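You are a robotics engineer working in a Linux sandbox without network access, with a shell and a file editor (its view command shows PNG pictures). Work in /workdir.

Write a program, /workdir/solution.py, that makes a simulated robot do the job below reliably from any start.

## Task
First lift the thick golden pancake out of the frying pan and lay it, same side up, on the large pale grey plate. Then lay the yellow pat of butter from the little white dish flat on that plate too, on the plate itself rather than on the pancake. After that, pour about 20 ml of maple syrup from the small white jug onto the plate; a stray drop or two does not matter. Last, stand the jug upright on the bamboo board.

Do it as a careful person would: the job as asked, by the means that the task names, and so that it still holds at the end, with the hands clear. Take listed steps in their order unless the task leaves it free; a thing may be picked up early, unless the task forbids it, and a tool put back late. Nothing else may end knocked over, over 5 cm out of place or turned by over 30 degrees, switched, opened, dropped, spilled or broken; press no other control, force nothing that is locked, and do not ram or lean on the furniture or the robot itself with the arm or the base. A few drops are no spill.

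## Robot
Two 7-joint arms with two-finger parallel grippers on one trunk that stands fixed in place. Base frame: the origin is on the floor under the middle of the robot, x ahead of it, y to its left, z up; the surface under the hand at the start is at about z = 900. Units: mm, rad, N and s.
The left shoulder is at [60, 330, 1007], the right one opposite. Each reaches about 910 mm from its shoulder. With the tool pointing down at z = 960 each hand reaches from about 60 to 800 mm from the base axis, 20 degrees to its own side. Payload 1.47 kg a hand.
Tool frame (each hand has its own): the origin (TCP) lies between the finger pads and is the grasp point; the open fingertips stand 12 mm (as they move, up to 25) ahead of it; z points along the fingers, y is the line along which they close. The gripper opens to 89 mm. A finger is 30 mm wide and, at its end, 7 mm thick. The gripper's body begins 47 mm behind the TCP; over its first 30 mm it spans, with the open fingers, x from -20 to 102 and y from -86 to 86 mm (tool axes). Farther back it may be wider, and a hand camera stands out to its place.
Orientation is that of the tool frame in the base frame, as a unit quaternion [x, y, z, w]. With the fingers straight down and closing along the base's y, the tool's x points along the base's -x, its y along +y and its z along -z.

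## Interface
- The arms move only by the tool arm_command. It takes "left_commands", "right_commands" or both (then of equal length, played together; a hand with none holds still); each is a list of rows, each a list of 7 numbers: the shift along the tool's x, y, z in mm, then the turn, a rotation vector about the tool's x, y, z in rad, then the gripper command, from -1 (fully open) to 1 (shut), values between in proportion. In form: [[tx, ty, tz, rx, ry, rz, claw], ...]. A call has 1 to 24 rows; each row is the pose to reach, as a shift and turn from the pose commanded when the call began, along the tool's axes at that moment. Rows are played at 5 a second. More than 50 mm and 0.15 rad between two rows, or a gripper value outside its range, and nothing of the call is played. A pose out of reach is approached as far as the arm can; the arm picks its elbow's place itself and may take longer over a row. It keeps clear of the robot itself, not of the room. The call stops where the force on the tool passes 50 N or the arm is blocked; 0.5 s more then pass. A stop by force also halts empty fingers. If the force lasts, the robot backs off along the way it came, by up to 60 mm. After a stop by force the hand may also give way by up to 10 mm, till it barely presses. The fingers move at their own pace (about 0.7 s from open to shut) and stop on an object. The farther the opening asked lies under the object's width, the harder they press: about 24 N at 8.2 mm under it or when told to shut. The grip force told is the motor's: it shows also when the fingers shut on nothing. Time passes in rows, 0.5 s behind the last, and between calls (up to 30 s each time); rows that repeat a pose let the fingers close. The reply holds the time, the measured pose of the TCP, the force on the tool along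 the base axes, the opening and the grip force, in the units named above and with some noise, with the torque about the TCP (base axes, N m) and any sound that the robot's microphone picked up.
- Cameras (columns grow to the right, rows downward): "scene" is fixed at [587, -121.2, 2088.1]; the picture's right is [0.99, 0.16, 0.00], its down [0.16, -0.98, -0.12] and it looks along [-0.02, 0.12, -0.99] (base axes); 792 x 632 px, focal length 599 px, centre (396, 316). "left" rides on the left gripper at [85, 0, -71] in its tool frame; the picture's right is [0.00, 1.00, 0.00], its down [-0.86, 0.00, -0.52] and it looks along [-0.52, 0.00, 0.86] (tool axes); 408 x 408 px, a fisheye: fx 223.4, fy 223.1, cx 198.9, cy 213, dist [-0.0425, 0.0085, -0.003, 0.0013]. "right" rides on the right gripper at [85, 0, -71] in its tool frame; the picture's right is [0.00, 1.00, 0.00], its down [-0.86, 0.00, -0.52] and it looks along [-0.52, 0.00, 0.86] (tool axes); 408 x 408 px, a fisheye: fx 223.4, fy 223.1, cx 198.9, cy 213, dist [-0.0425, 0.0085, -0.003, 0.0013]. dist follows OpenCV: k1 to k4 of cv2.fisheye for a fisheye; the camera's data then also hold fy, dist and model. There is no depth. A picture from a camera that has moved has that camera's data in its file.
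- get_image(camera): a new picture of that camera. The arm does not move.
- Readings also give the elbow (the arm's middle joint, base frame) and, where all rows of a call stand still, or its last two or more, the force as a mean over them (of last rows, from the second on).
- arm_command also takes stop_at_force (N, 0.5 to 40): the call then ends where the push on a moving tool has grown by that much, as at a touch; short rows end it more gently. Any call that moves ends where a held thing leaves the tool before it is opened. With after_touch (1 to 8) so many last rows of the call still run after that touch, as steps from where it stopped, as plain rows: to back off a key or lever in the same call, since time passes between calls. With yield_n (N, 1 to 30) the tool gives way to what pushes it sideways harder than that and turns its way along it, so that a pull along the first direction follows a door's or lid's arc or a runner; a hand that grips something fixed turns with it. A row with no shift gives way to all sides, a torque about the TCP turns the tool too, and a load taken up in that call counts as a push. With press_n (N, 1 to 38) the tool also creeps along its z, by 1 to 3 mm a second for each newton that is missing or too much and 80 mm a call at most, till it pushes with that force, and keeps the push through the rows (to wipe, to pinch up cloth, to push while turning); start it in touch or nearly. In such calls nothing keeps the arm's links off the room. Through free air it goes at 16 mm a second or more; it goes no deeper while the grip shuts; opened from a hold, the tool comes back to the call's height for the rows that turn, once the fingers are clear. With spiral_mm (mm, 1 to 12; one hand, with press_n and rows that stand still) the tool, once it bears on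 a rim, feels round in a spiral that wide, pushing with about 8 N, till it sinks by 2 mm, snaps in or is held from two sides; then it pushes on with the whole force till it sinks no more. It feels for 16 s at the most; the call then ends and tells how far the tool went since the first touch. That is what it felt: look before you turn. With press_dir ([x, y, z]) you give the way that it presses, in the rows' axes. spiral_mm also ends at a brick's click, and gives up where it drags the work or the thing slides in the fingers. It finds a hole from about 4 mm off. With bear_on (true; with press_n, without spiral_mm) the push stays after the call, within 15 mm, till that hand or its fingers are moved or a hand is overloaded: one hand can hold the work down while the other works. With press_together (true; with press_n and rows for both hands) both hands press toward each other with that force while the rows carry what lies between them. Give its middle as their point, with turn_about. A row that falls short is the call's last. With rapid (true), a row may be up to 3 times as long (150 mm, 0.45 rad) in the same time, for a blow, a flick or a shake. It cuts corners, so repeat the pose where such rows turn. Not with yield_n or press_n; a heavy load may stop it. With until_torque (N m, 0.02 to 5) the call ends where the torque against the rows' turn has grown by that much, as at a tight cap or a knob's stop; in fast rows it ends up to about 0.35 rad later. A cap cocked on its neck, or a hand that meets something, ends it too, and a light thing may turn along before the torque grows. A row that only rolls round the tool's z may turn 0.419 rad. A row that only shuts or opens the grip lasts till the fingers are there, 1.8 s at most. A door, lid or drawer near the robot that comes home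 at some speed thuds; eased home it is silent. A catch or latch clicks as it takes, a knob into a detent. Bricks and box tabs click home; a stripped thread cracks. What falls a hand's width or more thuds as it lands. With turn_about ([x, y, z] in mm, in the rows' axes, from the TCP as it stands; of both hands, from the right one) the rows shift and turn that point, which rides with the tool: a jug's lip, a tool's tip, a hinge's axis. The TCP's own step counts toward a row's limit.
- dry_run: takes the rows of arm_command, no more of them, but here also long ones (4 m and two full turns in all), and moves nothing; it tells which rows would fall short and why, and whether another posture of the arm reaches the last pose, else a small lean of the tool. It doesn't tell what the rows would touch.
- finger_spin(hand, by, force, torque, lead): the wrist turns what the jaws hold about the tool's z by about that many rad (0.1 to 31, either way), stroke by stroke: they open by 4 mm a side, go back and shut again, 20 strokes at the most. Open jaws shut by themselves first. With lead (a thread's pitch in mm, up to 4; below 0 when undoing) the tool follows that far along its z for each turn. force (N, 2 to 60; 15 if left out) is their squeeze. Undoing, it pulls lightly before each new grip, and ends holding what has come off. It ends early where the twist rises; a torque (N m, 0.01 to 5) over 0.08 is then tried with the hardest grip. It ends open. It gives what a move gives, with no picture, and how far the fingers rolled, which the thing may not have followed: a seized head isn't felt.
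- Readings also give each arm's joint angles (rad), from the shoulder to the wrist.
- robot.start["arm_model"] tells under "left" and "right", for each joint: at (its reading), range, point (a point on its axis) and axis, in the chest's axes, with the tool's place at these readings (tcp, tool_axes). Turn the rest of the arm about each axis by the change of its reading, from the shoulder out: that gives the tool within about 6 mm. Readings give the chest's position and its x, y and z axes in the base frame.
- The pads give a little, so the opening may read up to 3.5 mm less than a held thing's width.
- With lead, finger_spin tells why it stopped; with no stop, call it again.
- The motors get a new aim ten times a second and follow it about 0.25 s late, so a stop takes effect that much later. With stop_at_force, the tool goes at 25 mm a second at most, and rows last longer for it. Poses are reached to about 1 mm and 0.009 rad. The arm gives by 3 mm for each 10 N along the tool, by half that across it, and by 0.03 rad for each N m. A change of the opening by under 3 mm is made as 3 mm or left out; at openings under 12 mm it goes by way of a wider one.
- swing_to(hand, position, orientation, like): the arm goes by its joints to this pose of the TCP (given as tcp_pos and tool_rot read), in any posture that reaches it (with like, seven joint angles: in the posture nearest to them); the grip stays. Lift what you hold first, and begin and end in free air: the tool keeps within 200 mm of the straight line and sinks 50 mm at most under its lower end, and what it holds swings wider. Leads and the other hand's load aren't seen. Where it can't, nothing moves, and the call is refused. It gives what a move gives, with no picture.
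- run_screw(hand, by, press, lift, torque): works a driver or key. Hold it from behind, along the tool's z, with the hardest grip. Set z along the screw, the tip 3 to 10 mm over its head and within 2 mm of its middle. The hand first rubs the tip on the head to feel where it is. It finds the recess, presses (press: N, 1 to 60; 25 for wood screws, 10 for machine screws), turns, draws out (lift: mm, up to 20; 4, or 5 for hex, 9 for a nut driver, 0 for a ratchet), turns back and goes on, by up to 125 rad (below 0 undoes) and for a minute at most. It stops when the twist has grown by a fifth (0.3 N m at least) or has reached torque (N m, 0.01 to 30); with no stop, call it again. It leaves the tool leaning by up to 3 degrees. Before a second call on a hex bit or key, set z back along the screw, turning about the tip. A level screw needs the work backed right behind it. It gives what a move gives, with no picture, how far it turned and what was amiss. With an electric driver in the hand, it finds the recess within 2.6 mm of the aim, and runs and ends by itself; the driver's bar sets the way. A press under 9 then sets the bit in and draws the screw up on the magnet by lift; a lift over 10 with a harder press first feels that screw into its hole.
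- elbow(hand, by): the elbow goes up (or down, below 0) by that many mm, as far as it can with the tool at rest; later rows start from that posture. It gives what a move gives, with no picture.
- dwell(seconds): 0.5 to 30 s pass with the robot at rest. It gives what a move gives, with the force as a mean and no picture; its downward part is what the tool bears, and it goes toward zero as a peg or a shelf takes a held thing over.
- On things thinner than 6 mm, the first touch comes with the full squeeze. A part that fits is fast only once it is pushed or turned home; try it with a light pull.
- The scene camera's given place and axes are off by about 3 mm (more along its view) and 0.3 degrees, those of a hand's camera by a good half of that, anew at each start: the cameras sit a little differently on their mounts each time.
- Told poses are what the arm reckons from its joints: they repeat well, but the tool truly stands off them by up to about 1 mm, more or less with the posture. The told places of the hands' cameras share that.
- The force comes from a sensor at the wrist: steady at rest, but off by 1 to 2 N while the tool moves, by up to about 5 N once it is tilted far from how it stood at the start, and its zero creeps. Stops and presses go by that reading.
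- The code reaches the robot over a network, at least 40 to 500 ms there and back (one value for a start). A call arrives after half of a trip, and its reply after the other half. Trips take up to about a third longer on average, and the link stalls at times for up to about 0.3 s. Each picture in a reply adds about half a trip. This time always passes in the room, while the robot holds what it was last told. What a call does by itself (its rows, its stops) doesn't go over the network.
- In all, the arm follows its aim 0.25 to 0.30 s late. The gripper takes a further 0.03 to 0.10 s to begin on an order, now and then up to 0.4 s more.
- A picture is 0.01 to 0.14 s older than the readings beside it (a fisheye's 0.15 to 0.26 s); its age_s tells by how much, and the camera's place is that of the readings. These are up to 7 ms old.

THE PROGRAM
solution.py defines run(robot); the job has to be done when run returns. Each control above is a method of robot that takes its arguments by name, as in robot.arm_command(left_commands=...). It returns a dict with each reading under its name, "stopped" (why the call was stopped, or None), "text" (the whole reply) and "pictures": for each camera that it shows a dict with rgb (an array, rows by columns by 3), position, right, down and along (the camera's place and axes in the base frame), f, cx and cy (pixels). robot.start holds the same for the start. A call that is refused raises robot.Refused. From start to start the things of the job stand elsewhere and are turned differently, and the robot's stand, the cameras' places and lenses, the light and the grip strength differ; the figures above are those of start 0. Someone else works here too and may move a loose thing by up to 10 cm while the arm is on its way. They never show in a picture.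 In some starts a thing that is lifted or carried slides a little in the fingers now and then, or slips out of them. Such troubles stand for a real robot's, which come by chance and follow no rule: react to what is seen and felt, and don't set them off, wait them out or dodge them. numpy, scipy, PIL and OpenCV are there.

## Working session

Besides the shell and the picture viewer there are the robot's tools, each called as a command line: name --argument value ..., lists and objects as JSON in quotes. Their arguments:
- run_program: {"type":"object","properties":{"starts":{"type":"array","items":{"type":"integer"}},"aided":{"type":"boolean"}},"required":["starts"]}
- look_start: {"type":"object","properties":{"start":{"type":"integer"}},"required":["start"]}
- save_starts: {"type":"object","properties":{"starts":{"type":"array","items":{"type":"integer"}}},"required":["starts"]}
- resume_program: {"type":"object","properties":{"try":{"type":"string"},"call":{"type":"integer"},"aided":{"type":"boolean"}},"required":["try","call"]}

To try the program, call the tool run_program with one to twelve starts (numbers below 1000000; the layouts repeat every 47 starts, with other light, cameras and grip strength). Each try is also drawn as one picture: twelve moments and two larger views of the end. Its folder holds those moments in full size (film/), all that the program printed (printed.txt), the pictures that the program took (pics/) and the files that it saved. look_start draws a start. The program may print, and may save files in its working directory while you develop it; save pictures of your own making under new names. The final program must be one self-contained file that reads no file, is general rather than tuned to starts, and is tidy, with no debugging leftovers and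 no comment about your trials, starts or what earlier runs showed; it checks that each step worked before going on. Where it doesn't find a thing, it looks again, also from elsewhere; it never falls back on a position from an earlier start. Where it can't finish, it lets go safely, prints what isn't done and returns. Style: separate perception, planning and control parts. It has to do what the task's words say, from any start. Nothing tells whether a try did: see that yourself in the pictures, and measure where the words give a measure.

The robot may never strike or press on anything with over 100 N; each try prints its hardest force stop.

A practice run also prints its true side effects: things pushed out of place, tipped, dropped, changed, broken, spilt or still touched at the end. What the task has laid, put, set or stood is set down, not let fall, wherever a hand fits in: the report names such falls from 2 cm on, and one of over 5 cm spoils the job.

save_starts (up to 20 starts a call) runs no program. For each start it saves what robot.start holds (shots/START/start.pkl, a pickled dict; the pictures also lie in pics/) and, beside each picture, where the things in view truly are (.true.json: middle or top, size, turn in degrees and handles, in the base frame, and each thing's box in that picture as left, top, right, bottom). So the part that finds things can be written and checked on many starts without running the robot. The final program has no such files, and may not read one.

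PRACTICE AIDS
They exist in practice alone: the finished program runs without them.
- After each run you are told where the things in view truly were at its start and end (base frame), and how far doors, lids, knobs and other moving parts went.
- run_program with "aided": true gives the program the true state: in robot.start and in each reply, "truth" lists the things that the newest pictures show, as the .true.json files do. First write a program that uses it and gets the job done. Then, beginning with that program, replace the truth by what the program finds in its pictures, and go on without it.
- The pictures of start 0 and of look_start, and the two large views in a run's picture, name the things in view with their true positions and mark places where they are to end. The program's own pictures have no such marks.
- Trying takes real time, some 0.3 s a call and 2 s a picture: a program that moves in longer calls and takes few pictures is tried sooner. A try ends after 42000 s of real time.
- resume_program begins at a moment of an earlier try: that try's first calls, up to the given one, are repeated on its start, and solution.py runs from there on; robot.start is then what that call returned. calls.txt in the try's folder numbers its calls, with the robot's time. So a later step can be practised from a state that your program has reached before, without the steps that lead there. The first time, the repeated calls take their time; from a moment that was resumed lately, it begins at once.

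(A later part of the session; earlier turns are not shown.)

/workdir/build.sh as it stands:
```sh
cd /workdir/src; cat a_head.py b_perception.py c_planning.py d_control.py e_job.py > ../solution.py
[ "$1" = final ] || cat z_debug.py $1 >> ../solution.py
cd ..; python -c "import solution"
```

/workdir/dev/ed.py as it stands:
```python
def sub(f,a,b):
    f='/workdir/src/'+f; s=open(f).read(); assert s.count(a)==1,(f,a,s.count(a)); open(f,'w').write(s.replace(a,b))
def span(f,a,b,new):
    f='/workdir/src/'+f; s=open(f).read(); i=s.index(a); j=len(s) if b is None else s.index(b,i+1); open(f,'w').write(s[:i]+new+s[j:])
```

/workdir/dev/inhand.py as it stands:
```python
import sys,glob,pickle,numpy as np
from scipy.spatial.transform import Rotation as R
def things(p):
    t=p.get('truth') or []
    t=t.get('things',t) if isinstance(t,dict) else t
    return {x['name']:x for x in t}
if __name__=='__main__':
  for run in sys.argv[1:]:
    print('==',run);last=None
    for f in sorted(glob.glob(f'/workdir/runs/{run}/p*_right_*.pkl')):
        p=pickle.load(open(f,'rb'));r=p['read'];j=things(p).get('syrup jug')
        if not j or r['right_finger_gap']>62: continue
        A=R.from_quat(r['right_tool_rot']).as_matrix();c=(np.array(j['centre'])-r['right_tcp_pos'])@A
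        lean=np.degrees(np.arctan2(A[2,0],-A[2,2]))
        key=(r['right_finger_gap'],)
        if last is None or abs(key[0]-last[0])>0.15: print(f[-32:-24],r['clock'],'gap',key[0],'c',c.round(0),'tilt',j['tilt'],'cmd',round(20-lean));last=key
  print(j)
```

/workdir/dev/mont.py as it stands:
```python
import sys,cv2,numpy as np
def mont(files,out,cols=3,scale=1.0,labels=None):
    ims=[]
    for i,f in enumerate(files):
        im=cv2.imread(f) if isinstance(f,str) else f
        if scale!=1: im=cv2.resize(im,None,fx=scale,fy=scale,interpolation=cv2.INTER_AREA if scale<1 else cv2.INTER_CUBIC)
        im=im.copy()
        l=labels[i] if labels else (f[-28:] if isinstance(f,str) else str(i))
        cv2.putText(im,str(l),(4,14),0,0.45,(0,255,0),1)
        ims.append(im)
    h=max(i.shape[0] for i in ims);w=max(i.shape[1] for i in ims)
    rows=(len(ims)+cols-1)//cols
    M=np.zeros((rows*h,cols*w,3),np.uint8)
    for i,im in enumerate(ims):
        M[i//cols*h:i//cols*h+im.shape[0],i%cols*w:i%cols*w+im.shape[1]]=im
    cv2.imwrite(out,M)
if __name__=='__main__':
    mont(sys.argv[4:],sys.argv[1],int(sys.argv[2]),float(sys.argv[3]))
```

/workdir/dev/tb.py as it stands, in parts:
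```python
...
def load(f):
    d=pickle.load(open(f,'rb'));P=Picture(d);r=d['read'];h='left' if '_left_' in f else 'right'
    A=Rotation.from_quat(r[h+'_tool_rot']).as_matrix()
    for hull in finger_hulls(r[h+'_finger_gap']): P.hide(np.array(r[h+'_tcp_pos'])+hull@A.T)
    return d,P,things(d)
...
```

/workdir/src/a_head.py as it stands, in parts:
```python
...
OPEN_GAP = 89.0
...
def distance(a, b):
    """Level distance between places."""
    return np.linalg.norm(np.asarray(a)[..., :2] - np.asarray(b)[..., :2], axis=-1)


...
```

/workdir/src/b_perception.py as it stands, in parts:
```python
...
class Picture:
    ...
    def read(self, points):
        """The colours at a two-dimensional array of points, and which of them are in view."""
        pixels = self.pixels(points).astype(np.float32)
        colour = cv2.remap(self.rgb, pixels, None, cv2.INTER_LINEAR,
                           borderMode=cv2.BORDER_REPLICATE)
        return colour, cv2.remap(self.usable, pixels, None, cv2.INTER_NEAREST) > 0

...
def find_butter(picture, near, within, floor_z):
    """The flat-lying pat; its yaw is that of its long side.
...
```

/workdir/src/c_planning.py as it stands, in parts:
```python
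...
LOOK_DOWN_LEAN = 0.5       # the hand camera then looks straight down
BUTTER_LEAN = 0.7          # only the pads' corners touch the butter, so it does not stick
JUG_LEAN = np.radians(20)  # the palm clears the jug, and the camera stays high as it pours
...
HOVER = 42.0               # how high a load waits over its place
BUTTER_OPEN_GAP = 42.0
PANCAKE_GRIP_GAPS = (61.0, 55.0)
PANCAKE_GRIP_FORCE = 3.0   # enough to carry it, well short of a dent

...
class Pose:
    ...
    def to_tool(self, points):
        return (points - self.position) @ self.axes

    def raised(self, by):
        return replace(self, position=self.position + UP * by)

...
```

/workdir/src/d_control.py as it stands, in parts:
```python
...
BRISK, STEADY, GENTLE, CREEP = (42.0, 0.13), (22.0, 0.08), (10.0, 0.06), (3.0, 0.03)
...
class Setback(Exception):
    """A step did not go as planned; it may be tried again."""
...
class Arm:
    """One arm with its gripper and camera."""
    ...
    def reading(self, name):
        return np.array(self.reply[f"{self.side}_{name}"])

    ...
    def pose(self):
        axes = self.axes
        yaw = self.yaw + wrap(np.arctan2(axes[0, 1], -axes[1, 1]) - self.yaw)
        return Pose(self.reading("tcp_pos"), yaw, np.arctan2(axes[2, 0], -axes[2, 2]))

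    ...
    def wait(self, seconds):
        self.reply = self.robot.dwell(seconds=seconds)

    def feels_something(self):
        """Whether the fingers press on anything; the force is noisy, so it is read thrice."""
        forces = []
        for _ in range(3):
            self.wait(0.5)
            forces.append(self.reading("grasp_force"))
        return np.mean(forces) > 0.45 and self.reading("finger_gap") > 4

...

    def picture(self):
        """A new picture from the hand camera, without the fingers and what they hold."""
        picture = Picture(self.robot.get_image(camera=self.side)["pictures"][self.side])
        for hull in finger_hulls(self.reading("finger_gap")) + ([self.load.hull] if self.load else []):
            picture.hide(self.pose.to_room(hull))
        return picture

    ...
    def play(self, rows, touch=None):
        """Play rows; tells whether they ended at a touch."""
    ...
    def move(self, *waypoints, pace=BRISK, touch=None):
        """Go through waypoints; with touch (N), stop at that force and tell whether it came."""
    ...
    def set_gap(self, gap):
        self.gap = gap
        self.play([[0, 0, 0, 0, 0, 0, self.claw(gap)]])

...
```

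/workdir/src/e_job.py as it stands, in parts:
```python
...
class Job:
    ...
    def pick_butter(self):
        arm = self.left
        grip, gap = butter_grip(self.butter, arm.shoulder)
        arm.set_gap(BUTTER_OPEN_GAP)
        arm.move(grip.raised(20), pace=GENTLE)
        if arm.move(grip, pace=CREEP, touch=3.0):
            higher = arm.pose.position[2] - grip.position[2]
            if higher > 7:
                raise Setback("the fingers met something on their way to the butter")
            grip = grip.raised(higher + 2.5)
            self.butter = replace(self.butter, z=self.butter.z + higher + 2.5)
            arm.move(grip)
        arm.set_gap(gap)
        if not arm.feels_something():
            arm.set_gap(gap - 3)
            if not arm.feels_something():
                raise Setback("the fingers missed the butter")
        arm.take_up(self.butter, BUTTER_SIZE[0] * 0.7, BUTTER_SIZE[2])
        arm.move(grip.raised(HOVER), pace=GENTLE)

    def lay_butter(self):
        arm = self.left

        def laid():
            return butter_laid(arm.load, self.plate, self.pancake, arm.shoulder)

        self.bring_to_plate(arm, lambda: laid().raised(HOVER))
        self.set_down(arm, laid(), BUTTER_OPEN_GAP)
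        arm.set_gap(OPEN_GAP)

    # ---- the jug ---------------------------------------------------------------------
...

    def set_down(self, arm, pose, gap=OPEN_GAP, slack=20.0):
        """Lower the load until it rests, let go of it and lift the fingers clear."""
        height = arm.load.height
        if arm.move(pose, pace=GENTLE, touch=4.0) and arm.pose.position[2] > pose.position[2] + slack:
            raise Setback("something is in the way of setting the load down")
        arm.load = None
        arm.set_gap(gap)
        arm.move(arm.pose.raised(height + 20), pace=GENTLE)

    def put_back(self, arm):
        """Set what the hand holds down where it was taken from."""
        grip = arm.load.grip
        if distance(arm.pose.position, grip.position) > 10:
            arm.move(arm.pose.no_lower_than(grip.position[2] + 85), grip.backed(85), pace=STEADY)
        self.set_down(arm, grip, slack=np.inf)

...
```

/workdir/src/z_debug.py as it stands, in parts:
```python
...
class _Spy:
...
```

View /tmp/m.png

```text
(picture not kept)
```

```bash
cd /workdir && cat > src/x_rel.py <<'E'
def see(arm):
    o = arm.robot.get_image(camera='left'); t = o.get('truth'); t = t.get('things', t) if isinstance(t, dict) else t
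    b = [x for x in t if x['name'] == 'butter pat']
    return round(float(arm.pose.to_tool(np.array(b[0]['centre']))[1]), 1)
def rel(robot):
    spy = _Spy(robot)
    arm = Arm.__new__(Arm); arm.robot = spy; arm.side = 'left'; arm.reply = robot.start; arm.gap = 25.; arm.yaw = -1.7; arm.load = None
    for shut, wide in ((25, 42), (22, 42), (22, 55), (20, 42), (25, 55)):
        out = []
        for k in range(6):
            arm.set_gap(shut); arm.wait(1.0); g, f = float(arm.reading('finger_gap')), float(arm.reading('grasp_force'))
            arm.set_gap(wide); out.append((g, f, see(arm)))
        print(shut, wide, out)
def run(robot): rel(robot)
E
bash build.sh x_rel.py
```

```text
(no output)
```

resume_program --try "022_start3" --call 46 --aided true

```text
start 3: the program ran to its end; ended at 214 s after 120 calls; force stops 0; side effects: none; picture: runs/026_start3/film.png
truly, at the start (base frame, mm): golden pancake middle [749.0, 359.0, 960.0]; serving plate middle [390.0, 150.0, 912.0], turned -90.0 degrees; butter pat middle [370.0, 350.0, 914.0]; syrup jug middle [356.0, -111.0, 940.0], turned -16.0 degrees; bamboo board top [662.0, -160.0, 918.0], turned -90.0 degrees; butter dish middle [370.0, 350.0, 910.0], turned -90.0 degrees; oven temperature dial middle [237.0, 315.0, 806.0], turned to 0.0 degrees (shut 0.0, open 260.0); front right knob middle [577.0, 365.0, 916.0], turned to 0.0 degrees (shut 0.0, open 160.0); back right knob middle [577.0, 445.0, 916.0], turned to 0.0 degrees (shut 0.0, open 160.0)
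truly, at the end (base frame, mm): golden pancake middle [432.0, 166.0, 922.0]; serving plate middle [390.0, 150.0, 912.0], turned -90.0 degrees; butter pat middle [347.0, 189.0, 913.0]; syrup jug middle [356.0, -111.0, 940.0], turned -16.0 degrees; bamboo board top [662.0, -160.0, 918.0], turned -90.0 degrees; butter dish middle [370.0, 350.0, 910.0], turned -90.0 degrees; front right knob middle [577.0, 365.0, 916.0], turned to 0.0 degrees (shut 0.0, open 160.0); back right knob middle [577.0, 445.0, 916.0], turned to 0.0 degrees (shut 0.0, open 160.0); small dark pancake middle [592.0, -528.0, 929.0]; back left knob middle [577.0, 525.0, 916.0], turned to 0.0 degrees (shut 0.0, open 160.0)
truly, parts that move: oven temperature dial turns from 0 (shut) to 260 (open) degrees: 0 at the start, 0 to 0 on the way, 0 at the end; front right knob turns from 0 (shut) to 160 (open) degrees: 0 at the start, 0 to 0 on the way, 0 at the end; back right knob turns from 0 (shut) to 160 (open) degrees: 0 at the start, 0 to 0 on the way, 0 at the end; back left knob turns from 0 (shut) to 160 (open) degrees: 0 at the start, 0 to 0 on the way, 0 at the end
25 42 [(25.2, 1.4, -7.6), (25.2, 1.0, -8.6), (25.6, 1.0, -7.5), (24.8, 1.1, 7.6), (25.2, 0.9, 0.3), (25.2, 0.9, 5.2)]
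22 42 [(21.1, 2.4, -1.8), (22.0, 0.3, -0.6), (22.4, 0.1, -0.6), (22.4, 0.3, -0.6), (22.4, 0.4, -0.6), (22.4, 0.7, -0.6)]
22 55 [(22.4, 0.3, -0.6), (22.4, 0.0, -0.6), (22.4, 0.0, -0.6), (22.4, 0.1, -0.6), (22.4, 0.0, -0.6), (22.4, 0.1, -0.6)]
20 42 [(17.6, 1.7, -0.9), (19.6, 0.9, -0.8), (20.0, 0.2, -0.8), (20.0, 0.3, -0.8), (20.0, 0.2, -0.8), (20.0, 0.1, -0.8)]
25 55 [(25.2, 0.1, 0.2), (25.2, 0.1, 0.2), (25.2, 0.1, 0.2), (25.2, 0.0, 0.2), (25.2, 0.1, 0.2), (25.2, 0.1, 0.2)]
```

```bash
cd /workdir/dev && python - <<'E'
import pickle,glob,numpy as np,cv2,sys
from mont import mont
from inhand import things
fs=sorted(glob.glob('/workdir/runs/026_start3/p*.pkl'))
fs=[fs[i] for i in (0,4,5,6,7,11,17,18,23,29)]
for f in fs: print(things(pickle.load(open(f,'rb')))['butter pat'])
mont([np.ascontiguousarray(pickle.load(open(f,'rb'))['rgb'][220:340,140:260,::-1]) for f in fs],'/tmp/m.png',5,2.2,[f.split('/')[-1][:4] for f in fs])
E
```

```text
{'name': 'butter pat', 'centre': [355.0, 189.0, 912.0], 'corners': [[370.0, 197.0, 912.0], [345.0, 203.0, 912.0], [340.0, 182.0, 912.0], [365.0, 176.0, 912.0]], 'top_z': 917.0}
{'name': 'butter pat', 'centre': [347.0, 189.0, 912.0], 'corners': [[362.0, 197.0, 912.0], [337.0, 202.0, 912.0], [333.0, 181.0, 912.0], [358.0, 175.0, 912.0]], 'top_z': 917.0}
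{'name': 'butter pat', 'centre': [342.0, 189.0, 912.0], 'corners': [[358.0, 194.0, 912.0], [334.0, 204.0, 912.0], [325.0, 184.0, 912.0], [349.0, 174.0, 912.0]], 'top_z': 917.0}
{'name': 'butter pat', 'centre': [349.0, 188.0, 912.0], 'corners': [[362.0, 197.0, 907.0], [339.0, 201.0, 912.0], [335.0, 180.0, 912.0], [360.0, 175.0, 912.0]], 'top_z': 918.0}
{'name': 'butter pat', 'centre': [348.0, 189.0, 912.0], 'corners': [[361.0, 197.0, 907.0], [338.0, 203.0, 912.0], [333.0, 181.0, 912.0], [358.0, 175.0, 912.0]], 'top_z': 918.0}
{'name': 'butter pat', 'centre': [348.0, 189.0, 912.0], 'corners': [[361.0, 197.0, 907.0], [338.0, 203.0, 912.0], [333.0, 181.0, 912.0], [358.0, 175.0, 912.0]], 'top_z': 918.0}
{'name': 'butter pat', 'centre': [348.0, 189.0, 912.0], 'corners': [[361.0, 197.0, 907.0], [338.0, 203.0, 912.0], [333.0, 181.0, 912.0], [358.0, 175.0, 912.0]], 'top_z': 918.0}
{'name': 'butter pat', 'centre': [348.0, 189.0, 913.0], 'corners': [[361.0, 197.0, 907.0], [338.0, 202.0, 908.0], [333.0, 181.0, 908.0], [358.0, 176.0, 912.0]], 'top_z': 919.0}
{'name': 'butter pat', 'centre': [348.0, 189.0, 913.0], 'corners': [[361.0, 197.0, 907.0], [338.0, 203.0, 908.0], [333.0, 181.0, 908.0], [358.0, 176.0, 912.0]], 'top_z': 919.0}
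{'name': 'butter pat', 'centre': [347.0, 189.0, 913.0], 'corners': [[361.0, 197.0, 907.0], [338.0, 203.0, 908.0], [333.0, 181.0, 908.0], [357.0, 176.0, 912.0]], 'top_z': 919.0}
```

View /tmp/m.png

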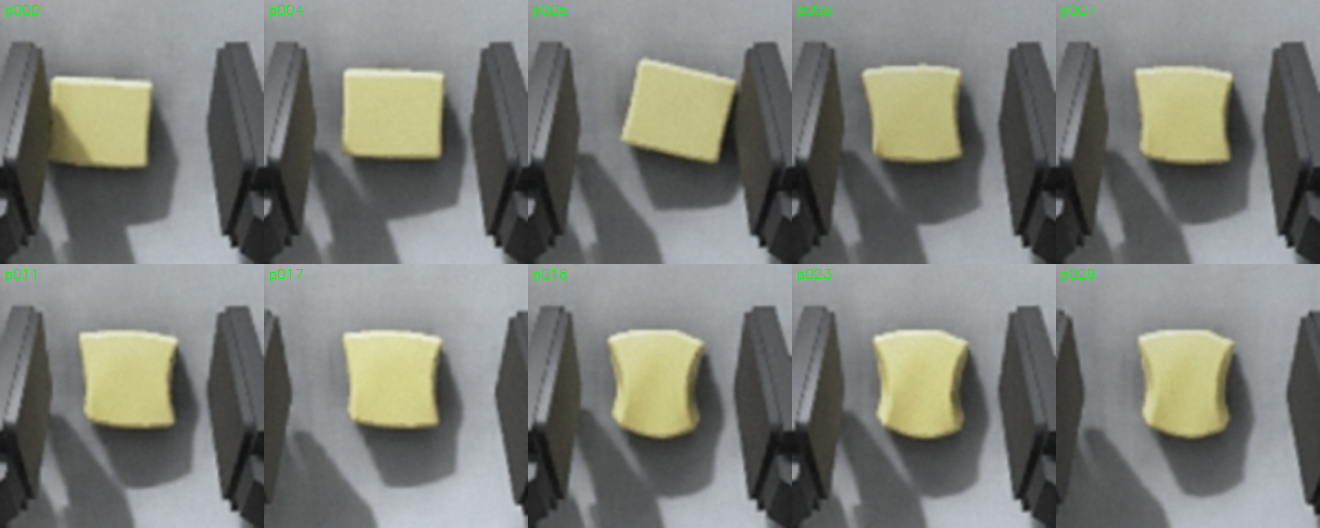

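```bash
cd /workdir && cat > src/x_rel.py <<'E'
def see(arm):
    o = arm.robot.get_image(camera='left'); t = o.get('truth'); t = t.get('things', t) if isinstance(t, dict) else t
    b = [x for x in t if x['name'] == 'butter pat']
    return round(float(arm.pose.to_tool(np.array(b[0]['centre']))[1]), 1), b[0]['centre'][2]
def rel(robot):
    spy = _Spy(robot)
    arm = Arm.__new__(Arm); arm.robot = spy; arm.side = 'left'; arm.reply = robot.start; arm.gap = 25.; arm.yaw = -1.7; arm.load = None
    p = arm.pose
    for down in (3.0, 1.5, 0.0):
        out = []
        for k in range(6):
            arm.set_gap(25); arm.move(p.raised(6), pace=CREEP); arm.move(p.raised(-down), pace=CREEP); arm.wait(1.0)
            g, f, z = float(arm.reading('finger_gap')), float(arm.reading('grasp_force')), float(arm.reading('force')[2])
            arm.set_gap(42); out.append((g, f, z, see(arm))); arm.move(p)
        print(down, out)
def run(robot): rel(robot)
E
bash build.sh x_rel.py
```

```text
(no output)
```

resume_program --try "022_start3" --call 46 --aided true

```text
start 3: the program ran to its end; ended at 223 s after 126 calls; force stops 0; side effects: butter is still touched; picture: runs/027_start3/film.png
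truly, at the start (base frame, mm): golden pancake middle [749.0, 359.0, 960.0]; serving plate middle [390.0, 150.0, 912.0], turned -90.0 degrees; butter pat middle [370.0, 350.0, 914.0]; syrup jug middle [356.0, -111.0, 940.0], turned -16.0 degrees; bamboo board top [662.0, -160.0, 918.0], turned -90.0 degrees; butter dish middle [370.0, 350.0, 910.0], turned -90.0 degrees; oven temperature dial middle [237.0, 315.0, 806.0], turned to 0.0 degrees (shut 0.0, open 260.0); front right knob middle [577.0, 365.0, 916.0], turned to 0.0 degrees (shut 0.0, open 160.0); back right knob middle [577.0, 445.0, 916.0], turned to 0.0 degrees (shut 0.0, open 160.0)
truly, at the end (base frame, mm): golden pancake middle [433.0, 166.0, 922.0]; serving plate middle [390.0, 150.0, 912.0], turned -90.0 degrees; butter pat middle [356.0, 190.0, 913.0]; syrup jug middle [356.0, -111.0, 940.0], turned -16.0 degrees; bamboo board top [662.0, -160.0, 918.0], turned -90.0 degrees; butter dish middle [370.0, 350.0, 910.0], turned -90.0 degrees; front right knob middle [577.0, 365.0, 916.0], turned to 0.0 degrees (shut 0.0, open 160.0); back right knob middle [577.0, 445.0, 916.0], turned to 0.0 degrees (shut 0.0, open 160.0); small dark pancake middle [592.0, -528.0, 929.0]; back left knob middle [577.0, 525.0, 916.0], turned to 0.0 degrees (shut 0.0, open 160.0)
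truly, parts that move: oven temperature dial turns from 0 (shut) to 260 (open) degrees: 0 at the start, 0 to 0 on the way, 0 at the end; front right knob turns from 0 (shut) to 160 (open) degrees: 0 at the start, 0 to 0 on the way, 0 at the end; back right knob turns from 0 (shut) to 160 (open) degrees: 0 at the start, 0 to 0 on the way, 0 at the end; back left knob turns from 0 (shut) to 160 (open) degrees: 0 at the start, 0 to 0 on the way, 0 at the end
3.0 [(25.2, 0.9, 1.8, (7.3, 912.0)), (25.6, 1.2, 2.7, (7.9, 912.0)), (24.8, 1.0, 1.5, (-2.3, 912.0)), (25.2, 0.7, 2.4, (-1.9, 912.0)), (25.2, 0.3, 1.4, (-2.0, 912.0)), (25.2, 0.2, 1.9, (7.8, 912.0))]
1.5 [(25.2, 0.1, -0.1, (7.9, 913.0)), (25.2, 0.5, 0.0, (7.8, 912.0)), (25.6, 0.1, 0.1, (8.7, 913.0)), (25.6, 0.5, 0.3, (8.4, 912.0)), (25.6, 0.1, 0.2, (-7.5, 912.0)), (24.8, 0.8, 1.1, (-8.4, 912.0))]
0.0 [(24.8, 0.5, 0.2, (-8.1, 913.0)), (25.2, 0.0, -0.1, (-7.9, 913.0)), (25.2, 0.2, 0.0, (-7.7, 913.0)), (25.2, 0.0, 0.2, (-8.3, 913.0)), (25.2, 0.6, 0.1, (-8.6, 913.0)), (25.2, 0.1, 0.0, (-7.9, 913.0))]
```

```bash
cd /workdir && cat > src/x_rel.py <<'E'
def see(arm):
    o = arm.robot.get_image(camera='left'); t = o.get('truth'); t = t.get('things', t) if isinstance(t, dict) else t
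    b = [x for x in t if x['name'] == 'butter pat']
    arm.b = np.array(b[0]['centre'])
    return round(float(arm.pose.to_tool(arm.b)[1]), 1)
def rel(robot):
    spy = _Spy(robot)
    arm = Arm.__new__(Arm); arm.robot = spy; arm.side = 'left'; arm.reply = robot.start; arm.gap = 25.; arm.yaw = -1.7; arm.load = None
    p0 = arm.pose; p = replace(p0, position=p0.position + [-3, -50, 0])
    arm.move(p0.raised(5), p.raised(5), p, pace=GENTLE)
    c = arm.claw
    def fast():
        arm.play([[0.3, 0, 0, 0, 0, 0, -1], [0, 0, 0, 0, 0, 0, -1], [0, 0, 0, 0, 0, 0, c(60)]]); arm.gap = 60
    def slow():
        arm.play([[0, 0, 0, 0, 0, 0, c(g)] for g in (28.2, 31.4, 34.6, 38, 42)]); arm.gap = 42
    def flick():
        arm.set_gap(42); y = see(arm); s = np.sign(y)
        arm.reply = spy.arm_command(left_commands=[[0, v * s, 0, 0, 0, 0, c(42)] for v in (-15., 10., 10.)], rapid=True)
        return y
    for name, f in (('fast', fast), ('slow', slow), ('flick', flick)):
        out = []
        for k in range(5):
            arm.set_gap(25)
            g, n = float(arm.reading('finger_gap')), float(arm.reading('grasp_force'))
            out.append((g, n, f(), see(arm))); arm.move(p)
        print(name, out)
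def run(robot): rel(robot)
E
bash build.sh x_rel.py
```

```text
(no output)
```

resume_program --try "022_start3" --call 46 --aided true

```text
start 3: the program ran to its end; ended at 149 s after 71 calls; force stops 0; side effects: none; picture: runs/028_start3/film.png
truly, at the start (base frame, mm): golden pancake middle [749.0, 359.0, 960.0]; serving plate middle [390.0, 150.0, 912.0], turned -90.0 degrees; butter pat middle [370.0, 350.0, 914.0]; syrup jug middle [356.0, -111.0, 940.0], turned -16.0 degrees; bamboo board top [662.0, -160.0, 918.0], turned -90.0 degrees; butter dish middle [370.0, 350.0, 910.0], turned -90.0 degrees; oven temperature dial middle [237.0, 315.0, 806.0], turned to 0.0 degrees (shut 0.0, open 260.0); front right knob middle [577.0, 365.0, 916.0], turned to 0.0 degrees (shut 0.0, open 160.0); back right knob middle [577.0, 445.0, 916.0], turned to 0.0 degrees (shut 0.0, open 160.0)
truly, at the end (base frame, mm): golden pancake middle [436.0, 166.0, 922.0]; serving plate middle [390.0, 150.0, 912.0], turned -90.0 degrees; butter pat middle [344.0, 139.0, 912.0]; syrup jug middle [356.0, -111.0, 940.0], turned -16.0 degrees; bamboo board top [662.0, -160.0, 918.0], turned -90.0 degrees; butter dish middle [370.0, 350.0, 910.0], turned -90.0 degrees; front right knob middle [577.0, 365.0, 916.0], turned to 0.0 degrees (shut 0.0, open 160.0); back right knob middle [577.0, 445.0, 916.0], turned to 0.0 degrees (shut 0.0, open 160.0); small dark pancake middle [592.0, -528.0, 929.0]; bamboo board middle [662.0, -160.0, 909.0], turned -90.0 degrees; back left knob middle [577.0, 525.0, 916.0], turned to 0.0 degrees (shut 0.0, open 160.0)
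truly, parts that move: oven temperature dial turns from 0 (shut) to 260 (open) degrees: 0 at the start, 0 to 0 on the way, 0 at the end; front right knob turns from 0 (shut) to 160 (open) degrees: 0 at the start, 0 to 0 on the way, 0 at the end; back right knob turns from 0 (shut) to 160 (open) degrees: 0 at the start, 0 to 0 on the way, 0 at the end; back left knob turns from 0 (shut) to 160 (open) degrees: 0 at the start, 0 to 0 on the way, 0 at the end
fast [(25.2, 1.4, None, -16.8), (25.2, 0.9, None, -18.1), (24.8, 1.1, None, -18.1), (24.8, 0.9, None, -17.4), (25.2, 1.0, None, -17.2)]
slow [(25.2, 1.4, None, -8.1), (25.6, 0.5, None, -8.1), (25.2, 1.1, None, -8.4), (25.6, 0.8, None, 8.1), (25.2, 0.9, None, 8.2)]
flick [(25.6, 0.0, 8.0, 7.4), (24.8, 1.3, 7.8, 7.4), (25.2, 0.9, 8.9, -5.4), (25.6, 0.1, -0.7, 8.3), (25.6, 0.6, -0.0, -0.0)]
```

```bash
cd /workdir && python - <<'E'
s=open('src/x_rel.py').read()
i=s.index('    p0 = arm.pose');
open('src/x_rel.py','w').write(s[:i]+'''    arm.set_gap(42); print(see(arm))
    for shut in (24.3, 24.3, 23.6, 23.6, 23, 23, 22.3, 22.3, 21.6, 21.6, 21, 21, 20, 20):
        arm.set_gap(shut); g, f = float(arm.reading('finger_gap')), float(arm.reading('grasp_force'))
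        arm.set_gap(42); print(shut, g, f, see(arm))
def run(robot): rel(robot)
''')
E
bash build.sh x_rel.py
```

```text
(no output)
```

resume_program --try "022_start3" --call 46 --aided true

```text
start 3: the program ran to its end; ended at 112 s after 44 calls; force stops 0; side effects: none; picture: runs/029_start3/film.png
truly, at the start (base frame, mm): golden pancake middle [749.0, 359.0, 960.0]; serving plate middle [390.0, 150.0, 912.0], turned -90.0 degrees; butter pat middle [370.0, 350.0, 914.0]; syrup jug middle [356.0, -111.0, 940.0], turned -16.0 degrees; bamboo board top [662.0, -160.0, 918.0], turned -90.0 degrees; butter dish middle [370.0, 350.0, 910.0], turned -90.0 degrees; oven temperature dial middle [237.0, 315.0, 806.0], turned to 0.0 degrees (shut 0.0, open 260.0); front right knob middle [577.0, 365.0, 916.0], turned to 0.0 degrees (shut 0.0, open 160.0); back right knob middle [577.0, 445.0, 916.0], turned to 0.0 degrees (shut 0.0, open 160.0)
truly, at the end (base frame, mm): golden pancake middle [433.0, 166.0, 922.0]; serving plate middle [390.0, 150.0, 912.0], turned -90.0 degrees; butter pat middle [347.0, 190.0, 913.0]; syrup jug middle [356.0, -111.0, 940.0], turned -16.0 degrees; bamboo board top [662.0, -160.0, 918.0], turned -90.0 degrees; butter dish middle [370.0, 350.0, 910.0], turned -90.0 degrees; front right knob middle [577.0, 365.0, 916.0], turned to 0.0 degrees (shut 0.0, open 160.0); back right knob middle [577.0, 445.0, 916.0], turned to 0.0 degrees (shut 0.0, open 160.0); small dark pancake middle [592.0, -528.0, 929.0]; back left knob middle [577.0, 525.0, 916.0], turned to 0.0 degrees (shut 0.0, open 160.0)
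truly, parts that move: oven temperature dial turns from 0 (shut) to 260 (open) degrees: 0 at the start, 0 to 0 on the way, 0 at the end; front right knob turns from 0 (shut) to 160 (open) degrees: 0 at the start, 0 to 0 on the way, 0 at the end; back right knob turns from 0 (shut) to 160 (open) degrees: 0 at the start, 0 to 0 on the way, 0 at the end; back left knob turns from 0 (shut) to 160 (open) degrees: 0 at the start, 0 to 0 on the way, 0 at the end
-7.6
24.3 24.8 1.6 -7.6
24.3 24.8 0.4 -8.7
23.6 24.4 1.2 8.5
23.6 23.9 1.5 8.4
23 23.2 1.6 3.4
23 23.7 1.2 0.7
22.3 21.1 2.2 -0.5
22.3 22.0 0.2 0.3
21.6 22.0 0.4 0.3
21.6 21.6 0.4 0.3
21 21.1 1.7 0.3
21 21.1 0.5 0.3
20 19.2 3.1 0.3
20 20.0 0.7 0.3
```

```bash
cd /workdir/dev && python - <<'E'
from tb import *
out=[]
for f in sorted(glob.glob('/workdir/runs/02[679]_start3/p*.pkl')):
    d,P,T=load(f);c=np.array(T['butter pat']['centre']);mid=np.array([347.5,190])
    b=find_butter(P,mid,15,906.)
    out.append(f"{distance(c,mid):.0f}:{'-' if b is None else round(float(distance(b.xy,mid)))}/{max(find_butter.q,default=0)}")
print(*out)
E
```

```text
8:7/0.56 9:7/0.56 8:5/0.57 8:7/0.48 1:0/0.95 6:5/0.88 2:2/0.86 1:0/0.86 1:1/0.85 1:1/0.85 1:1/0.85 1:1/0.86 1:1/0.86 1:0/0.85 1:0/0.86 1:0/0.86 1:0/0.86 1:0/0.86 1:1/0.84 1:1/0.84 1:1/0.83 1:1/0.83 1:1/0.83 1:1/0.83 1:0/0.84 1:1/0.84 1:0/0.83 1:0/0.84 1:0/0.84 1:0/0.84 7:7/0.51 8:7/0.49 3:3/0.92 3:3/0.93 3:3/0.94 9:9/0.53 8:8/0.53 8:8/0.53 9:8/0.52 8:7/0.54 8:6/0.65 10:8/0.66 8:8/0.71 8:8/0.71 8:8/0.7 8:8/0.67 8:7/0.68 8:7/0.67 8:5/0.54 8:6/0.55 9:7/0.58 9:7/0.51 8:7/0.56 4:3/0.9 0:1/0.9 0:1/0.85 0:1/0.85 0:1/0.86 0:1/0.86 0:1/0.85 0:1/0.86 0:1/0.86 0:1/0.88
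```

```bash
cd /workdir/dev && python - <<'E'
from ed import *
sub('e_job.py','''        arm.set_gap(gap)
        if not arm.feels_something():
            arm.set_gap(gap - 3)
            if not arm.feels_something():
                raise Setback("the fingers missed the butter")
''','''        arm.set_gap(gap)
        arm.set_gap(gap - BUTTER_PINCH)
        if not arm.feels_something():
            raise Setback("the fingers missed the butter")
''')
sub('e_job.py','''        self.set_down(arm, laid(), BUTTER_OPEN_GAP)
        arm.set_gap(OPEN_GAP)
''','''        self.lower(arm, laid())
        self.release_butter()

    def release_butter(self):
        """Let go; a pat that clings to a finger would be tipped up, so it is pinched again."""
        arm, pinch = self.left, self.left.gap
        arm.let_go(BUTTER_OPEN_GAP)
        for deeper in range(3):
            butter = find_butter(arm.picture(), arm.pose.position, 25, self.plate.z)
            if butter is None or abs(arm.pose.to_tool(butter.foot)[1]) < 4:
                break
            arm.set_gap(pinch - deeper)
            arm.set_gap(BUTTER_OPEN_GAP)
        arm.move(arm.pose.raised(HOVER), pace=GENTLE)
        arm.set_gap(OPEN_GAP)
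''')
span('e_job.py','    def set_down(self','    def put_back','''    def lower(self, arm, pose, slack=20.0):
        """Lower the load until it rests, which may be higher than planned by the slack."""
        if arm.move(pose, pace=GENTLE, touch=4.0) and arm.pose.position[2] > pose.position[2] + slack:
            raise Setback("something is in the way of setting the load down")

    def set_down(self, arm, pose, slack=20.0):
        """Lower the load, let go of it and lift the fingers clear."""
        height = arm.load.height
        self.lower(arm, pose, slack)
        arm.let_go(OPEN_GAP)
        arm.move(arm.pose.raised(height + 20), pace=GENTLE)

''')
sub('d_control.py','''    def picture(self):''','''    def let_go(self, gap):
        self.load = None
        self.set_gap(gap)

    def picture(self):''')
sub('c_planning.py','''BUTTER_LEAN = 0.7          # only the pads' corners touch the butter, so it does not stick''','''BUTTER_LEAN = 0.7          # only the pads' corners touch the sticky butter''')
sub('c_planning.py','''BUTTER_OPEN_GAP = 42.0
''','''BUTTER_OPEN_GAP = 42.0
BUTTER_PINCH = 3.1         # about 2 N; a pat that is barely touched clings to a pad
''')
E
cd ..; bash build.sh
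```

```text
(no output)
```

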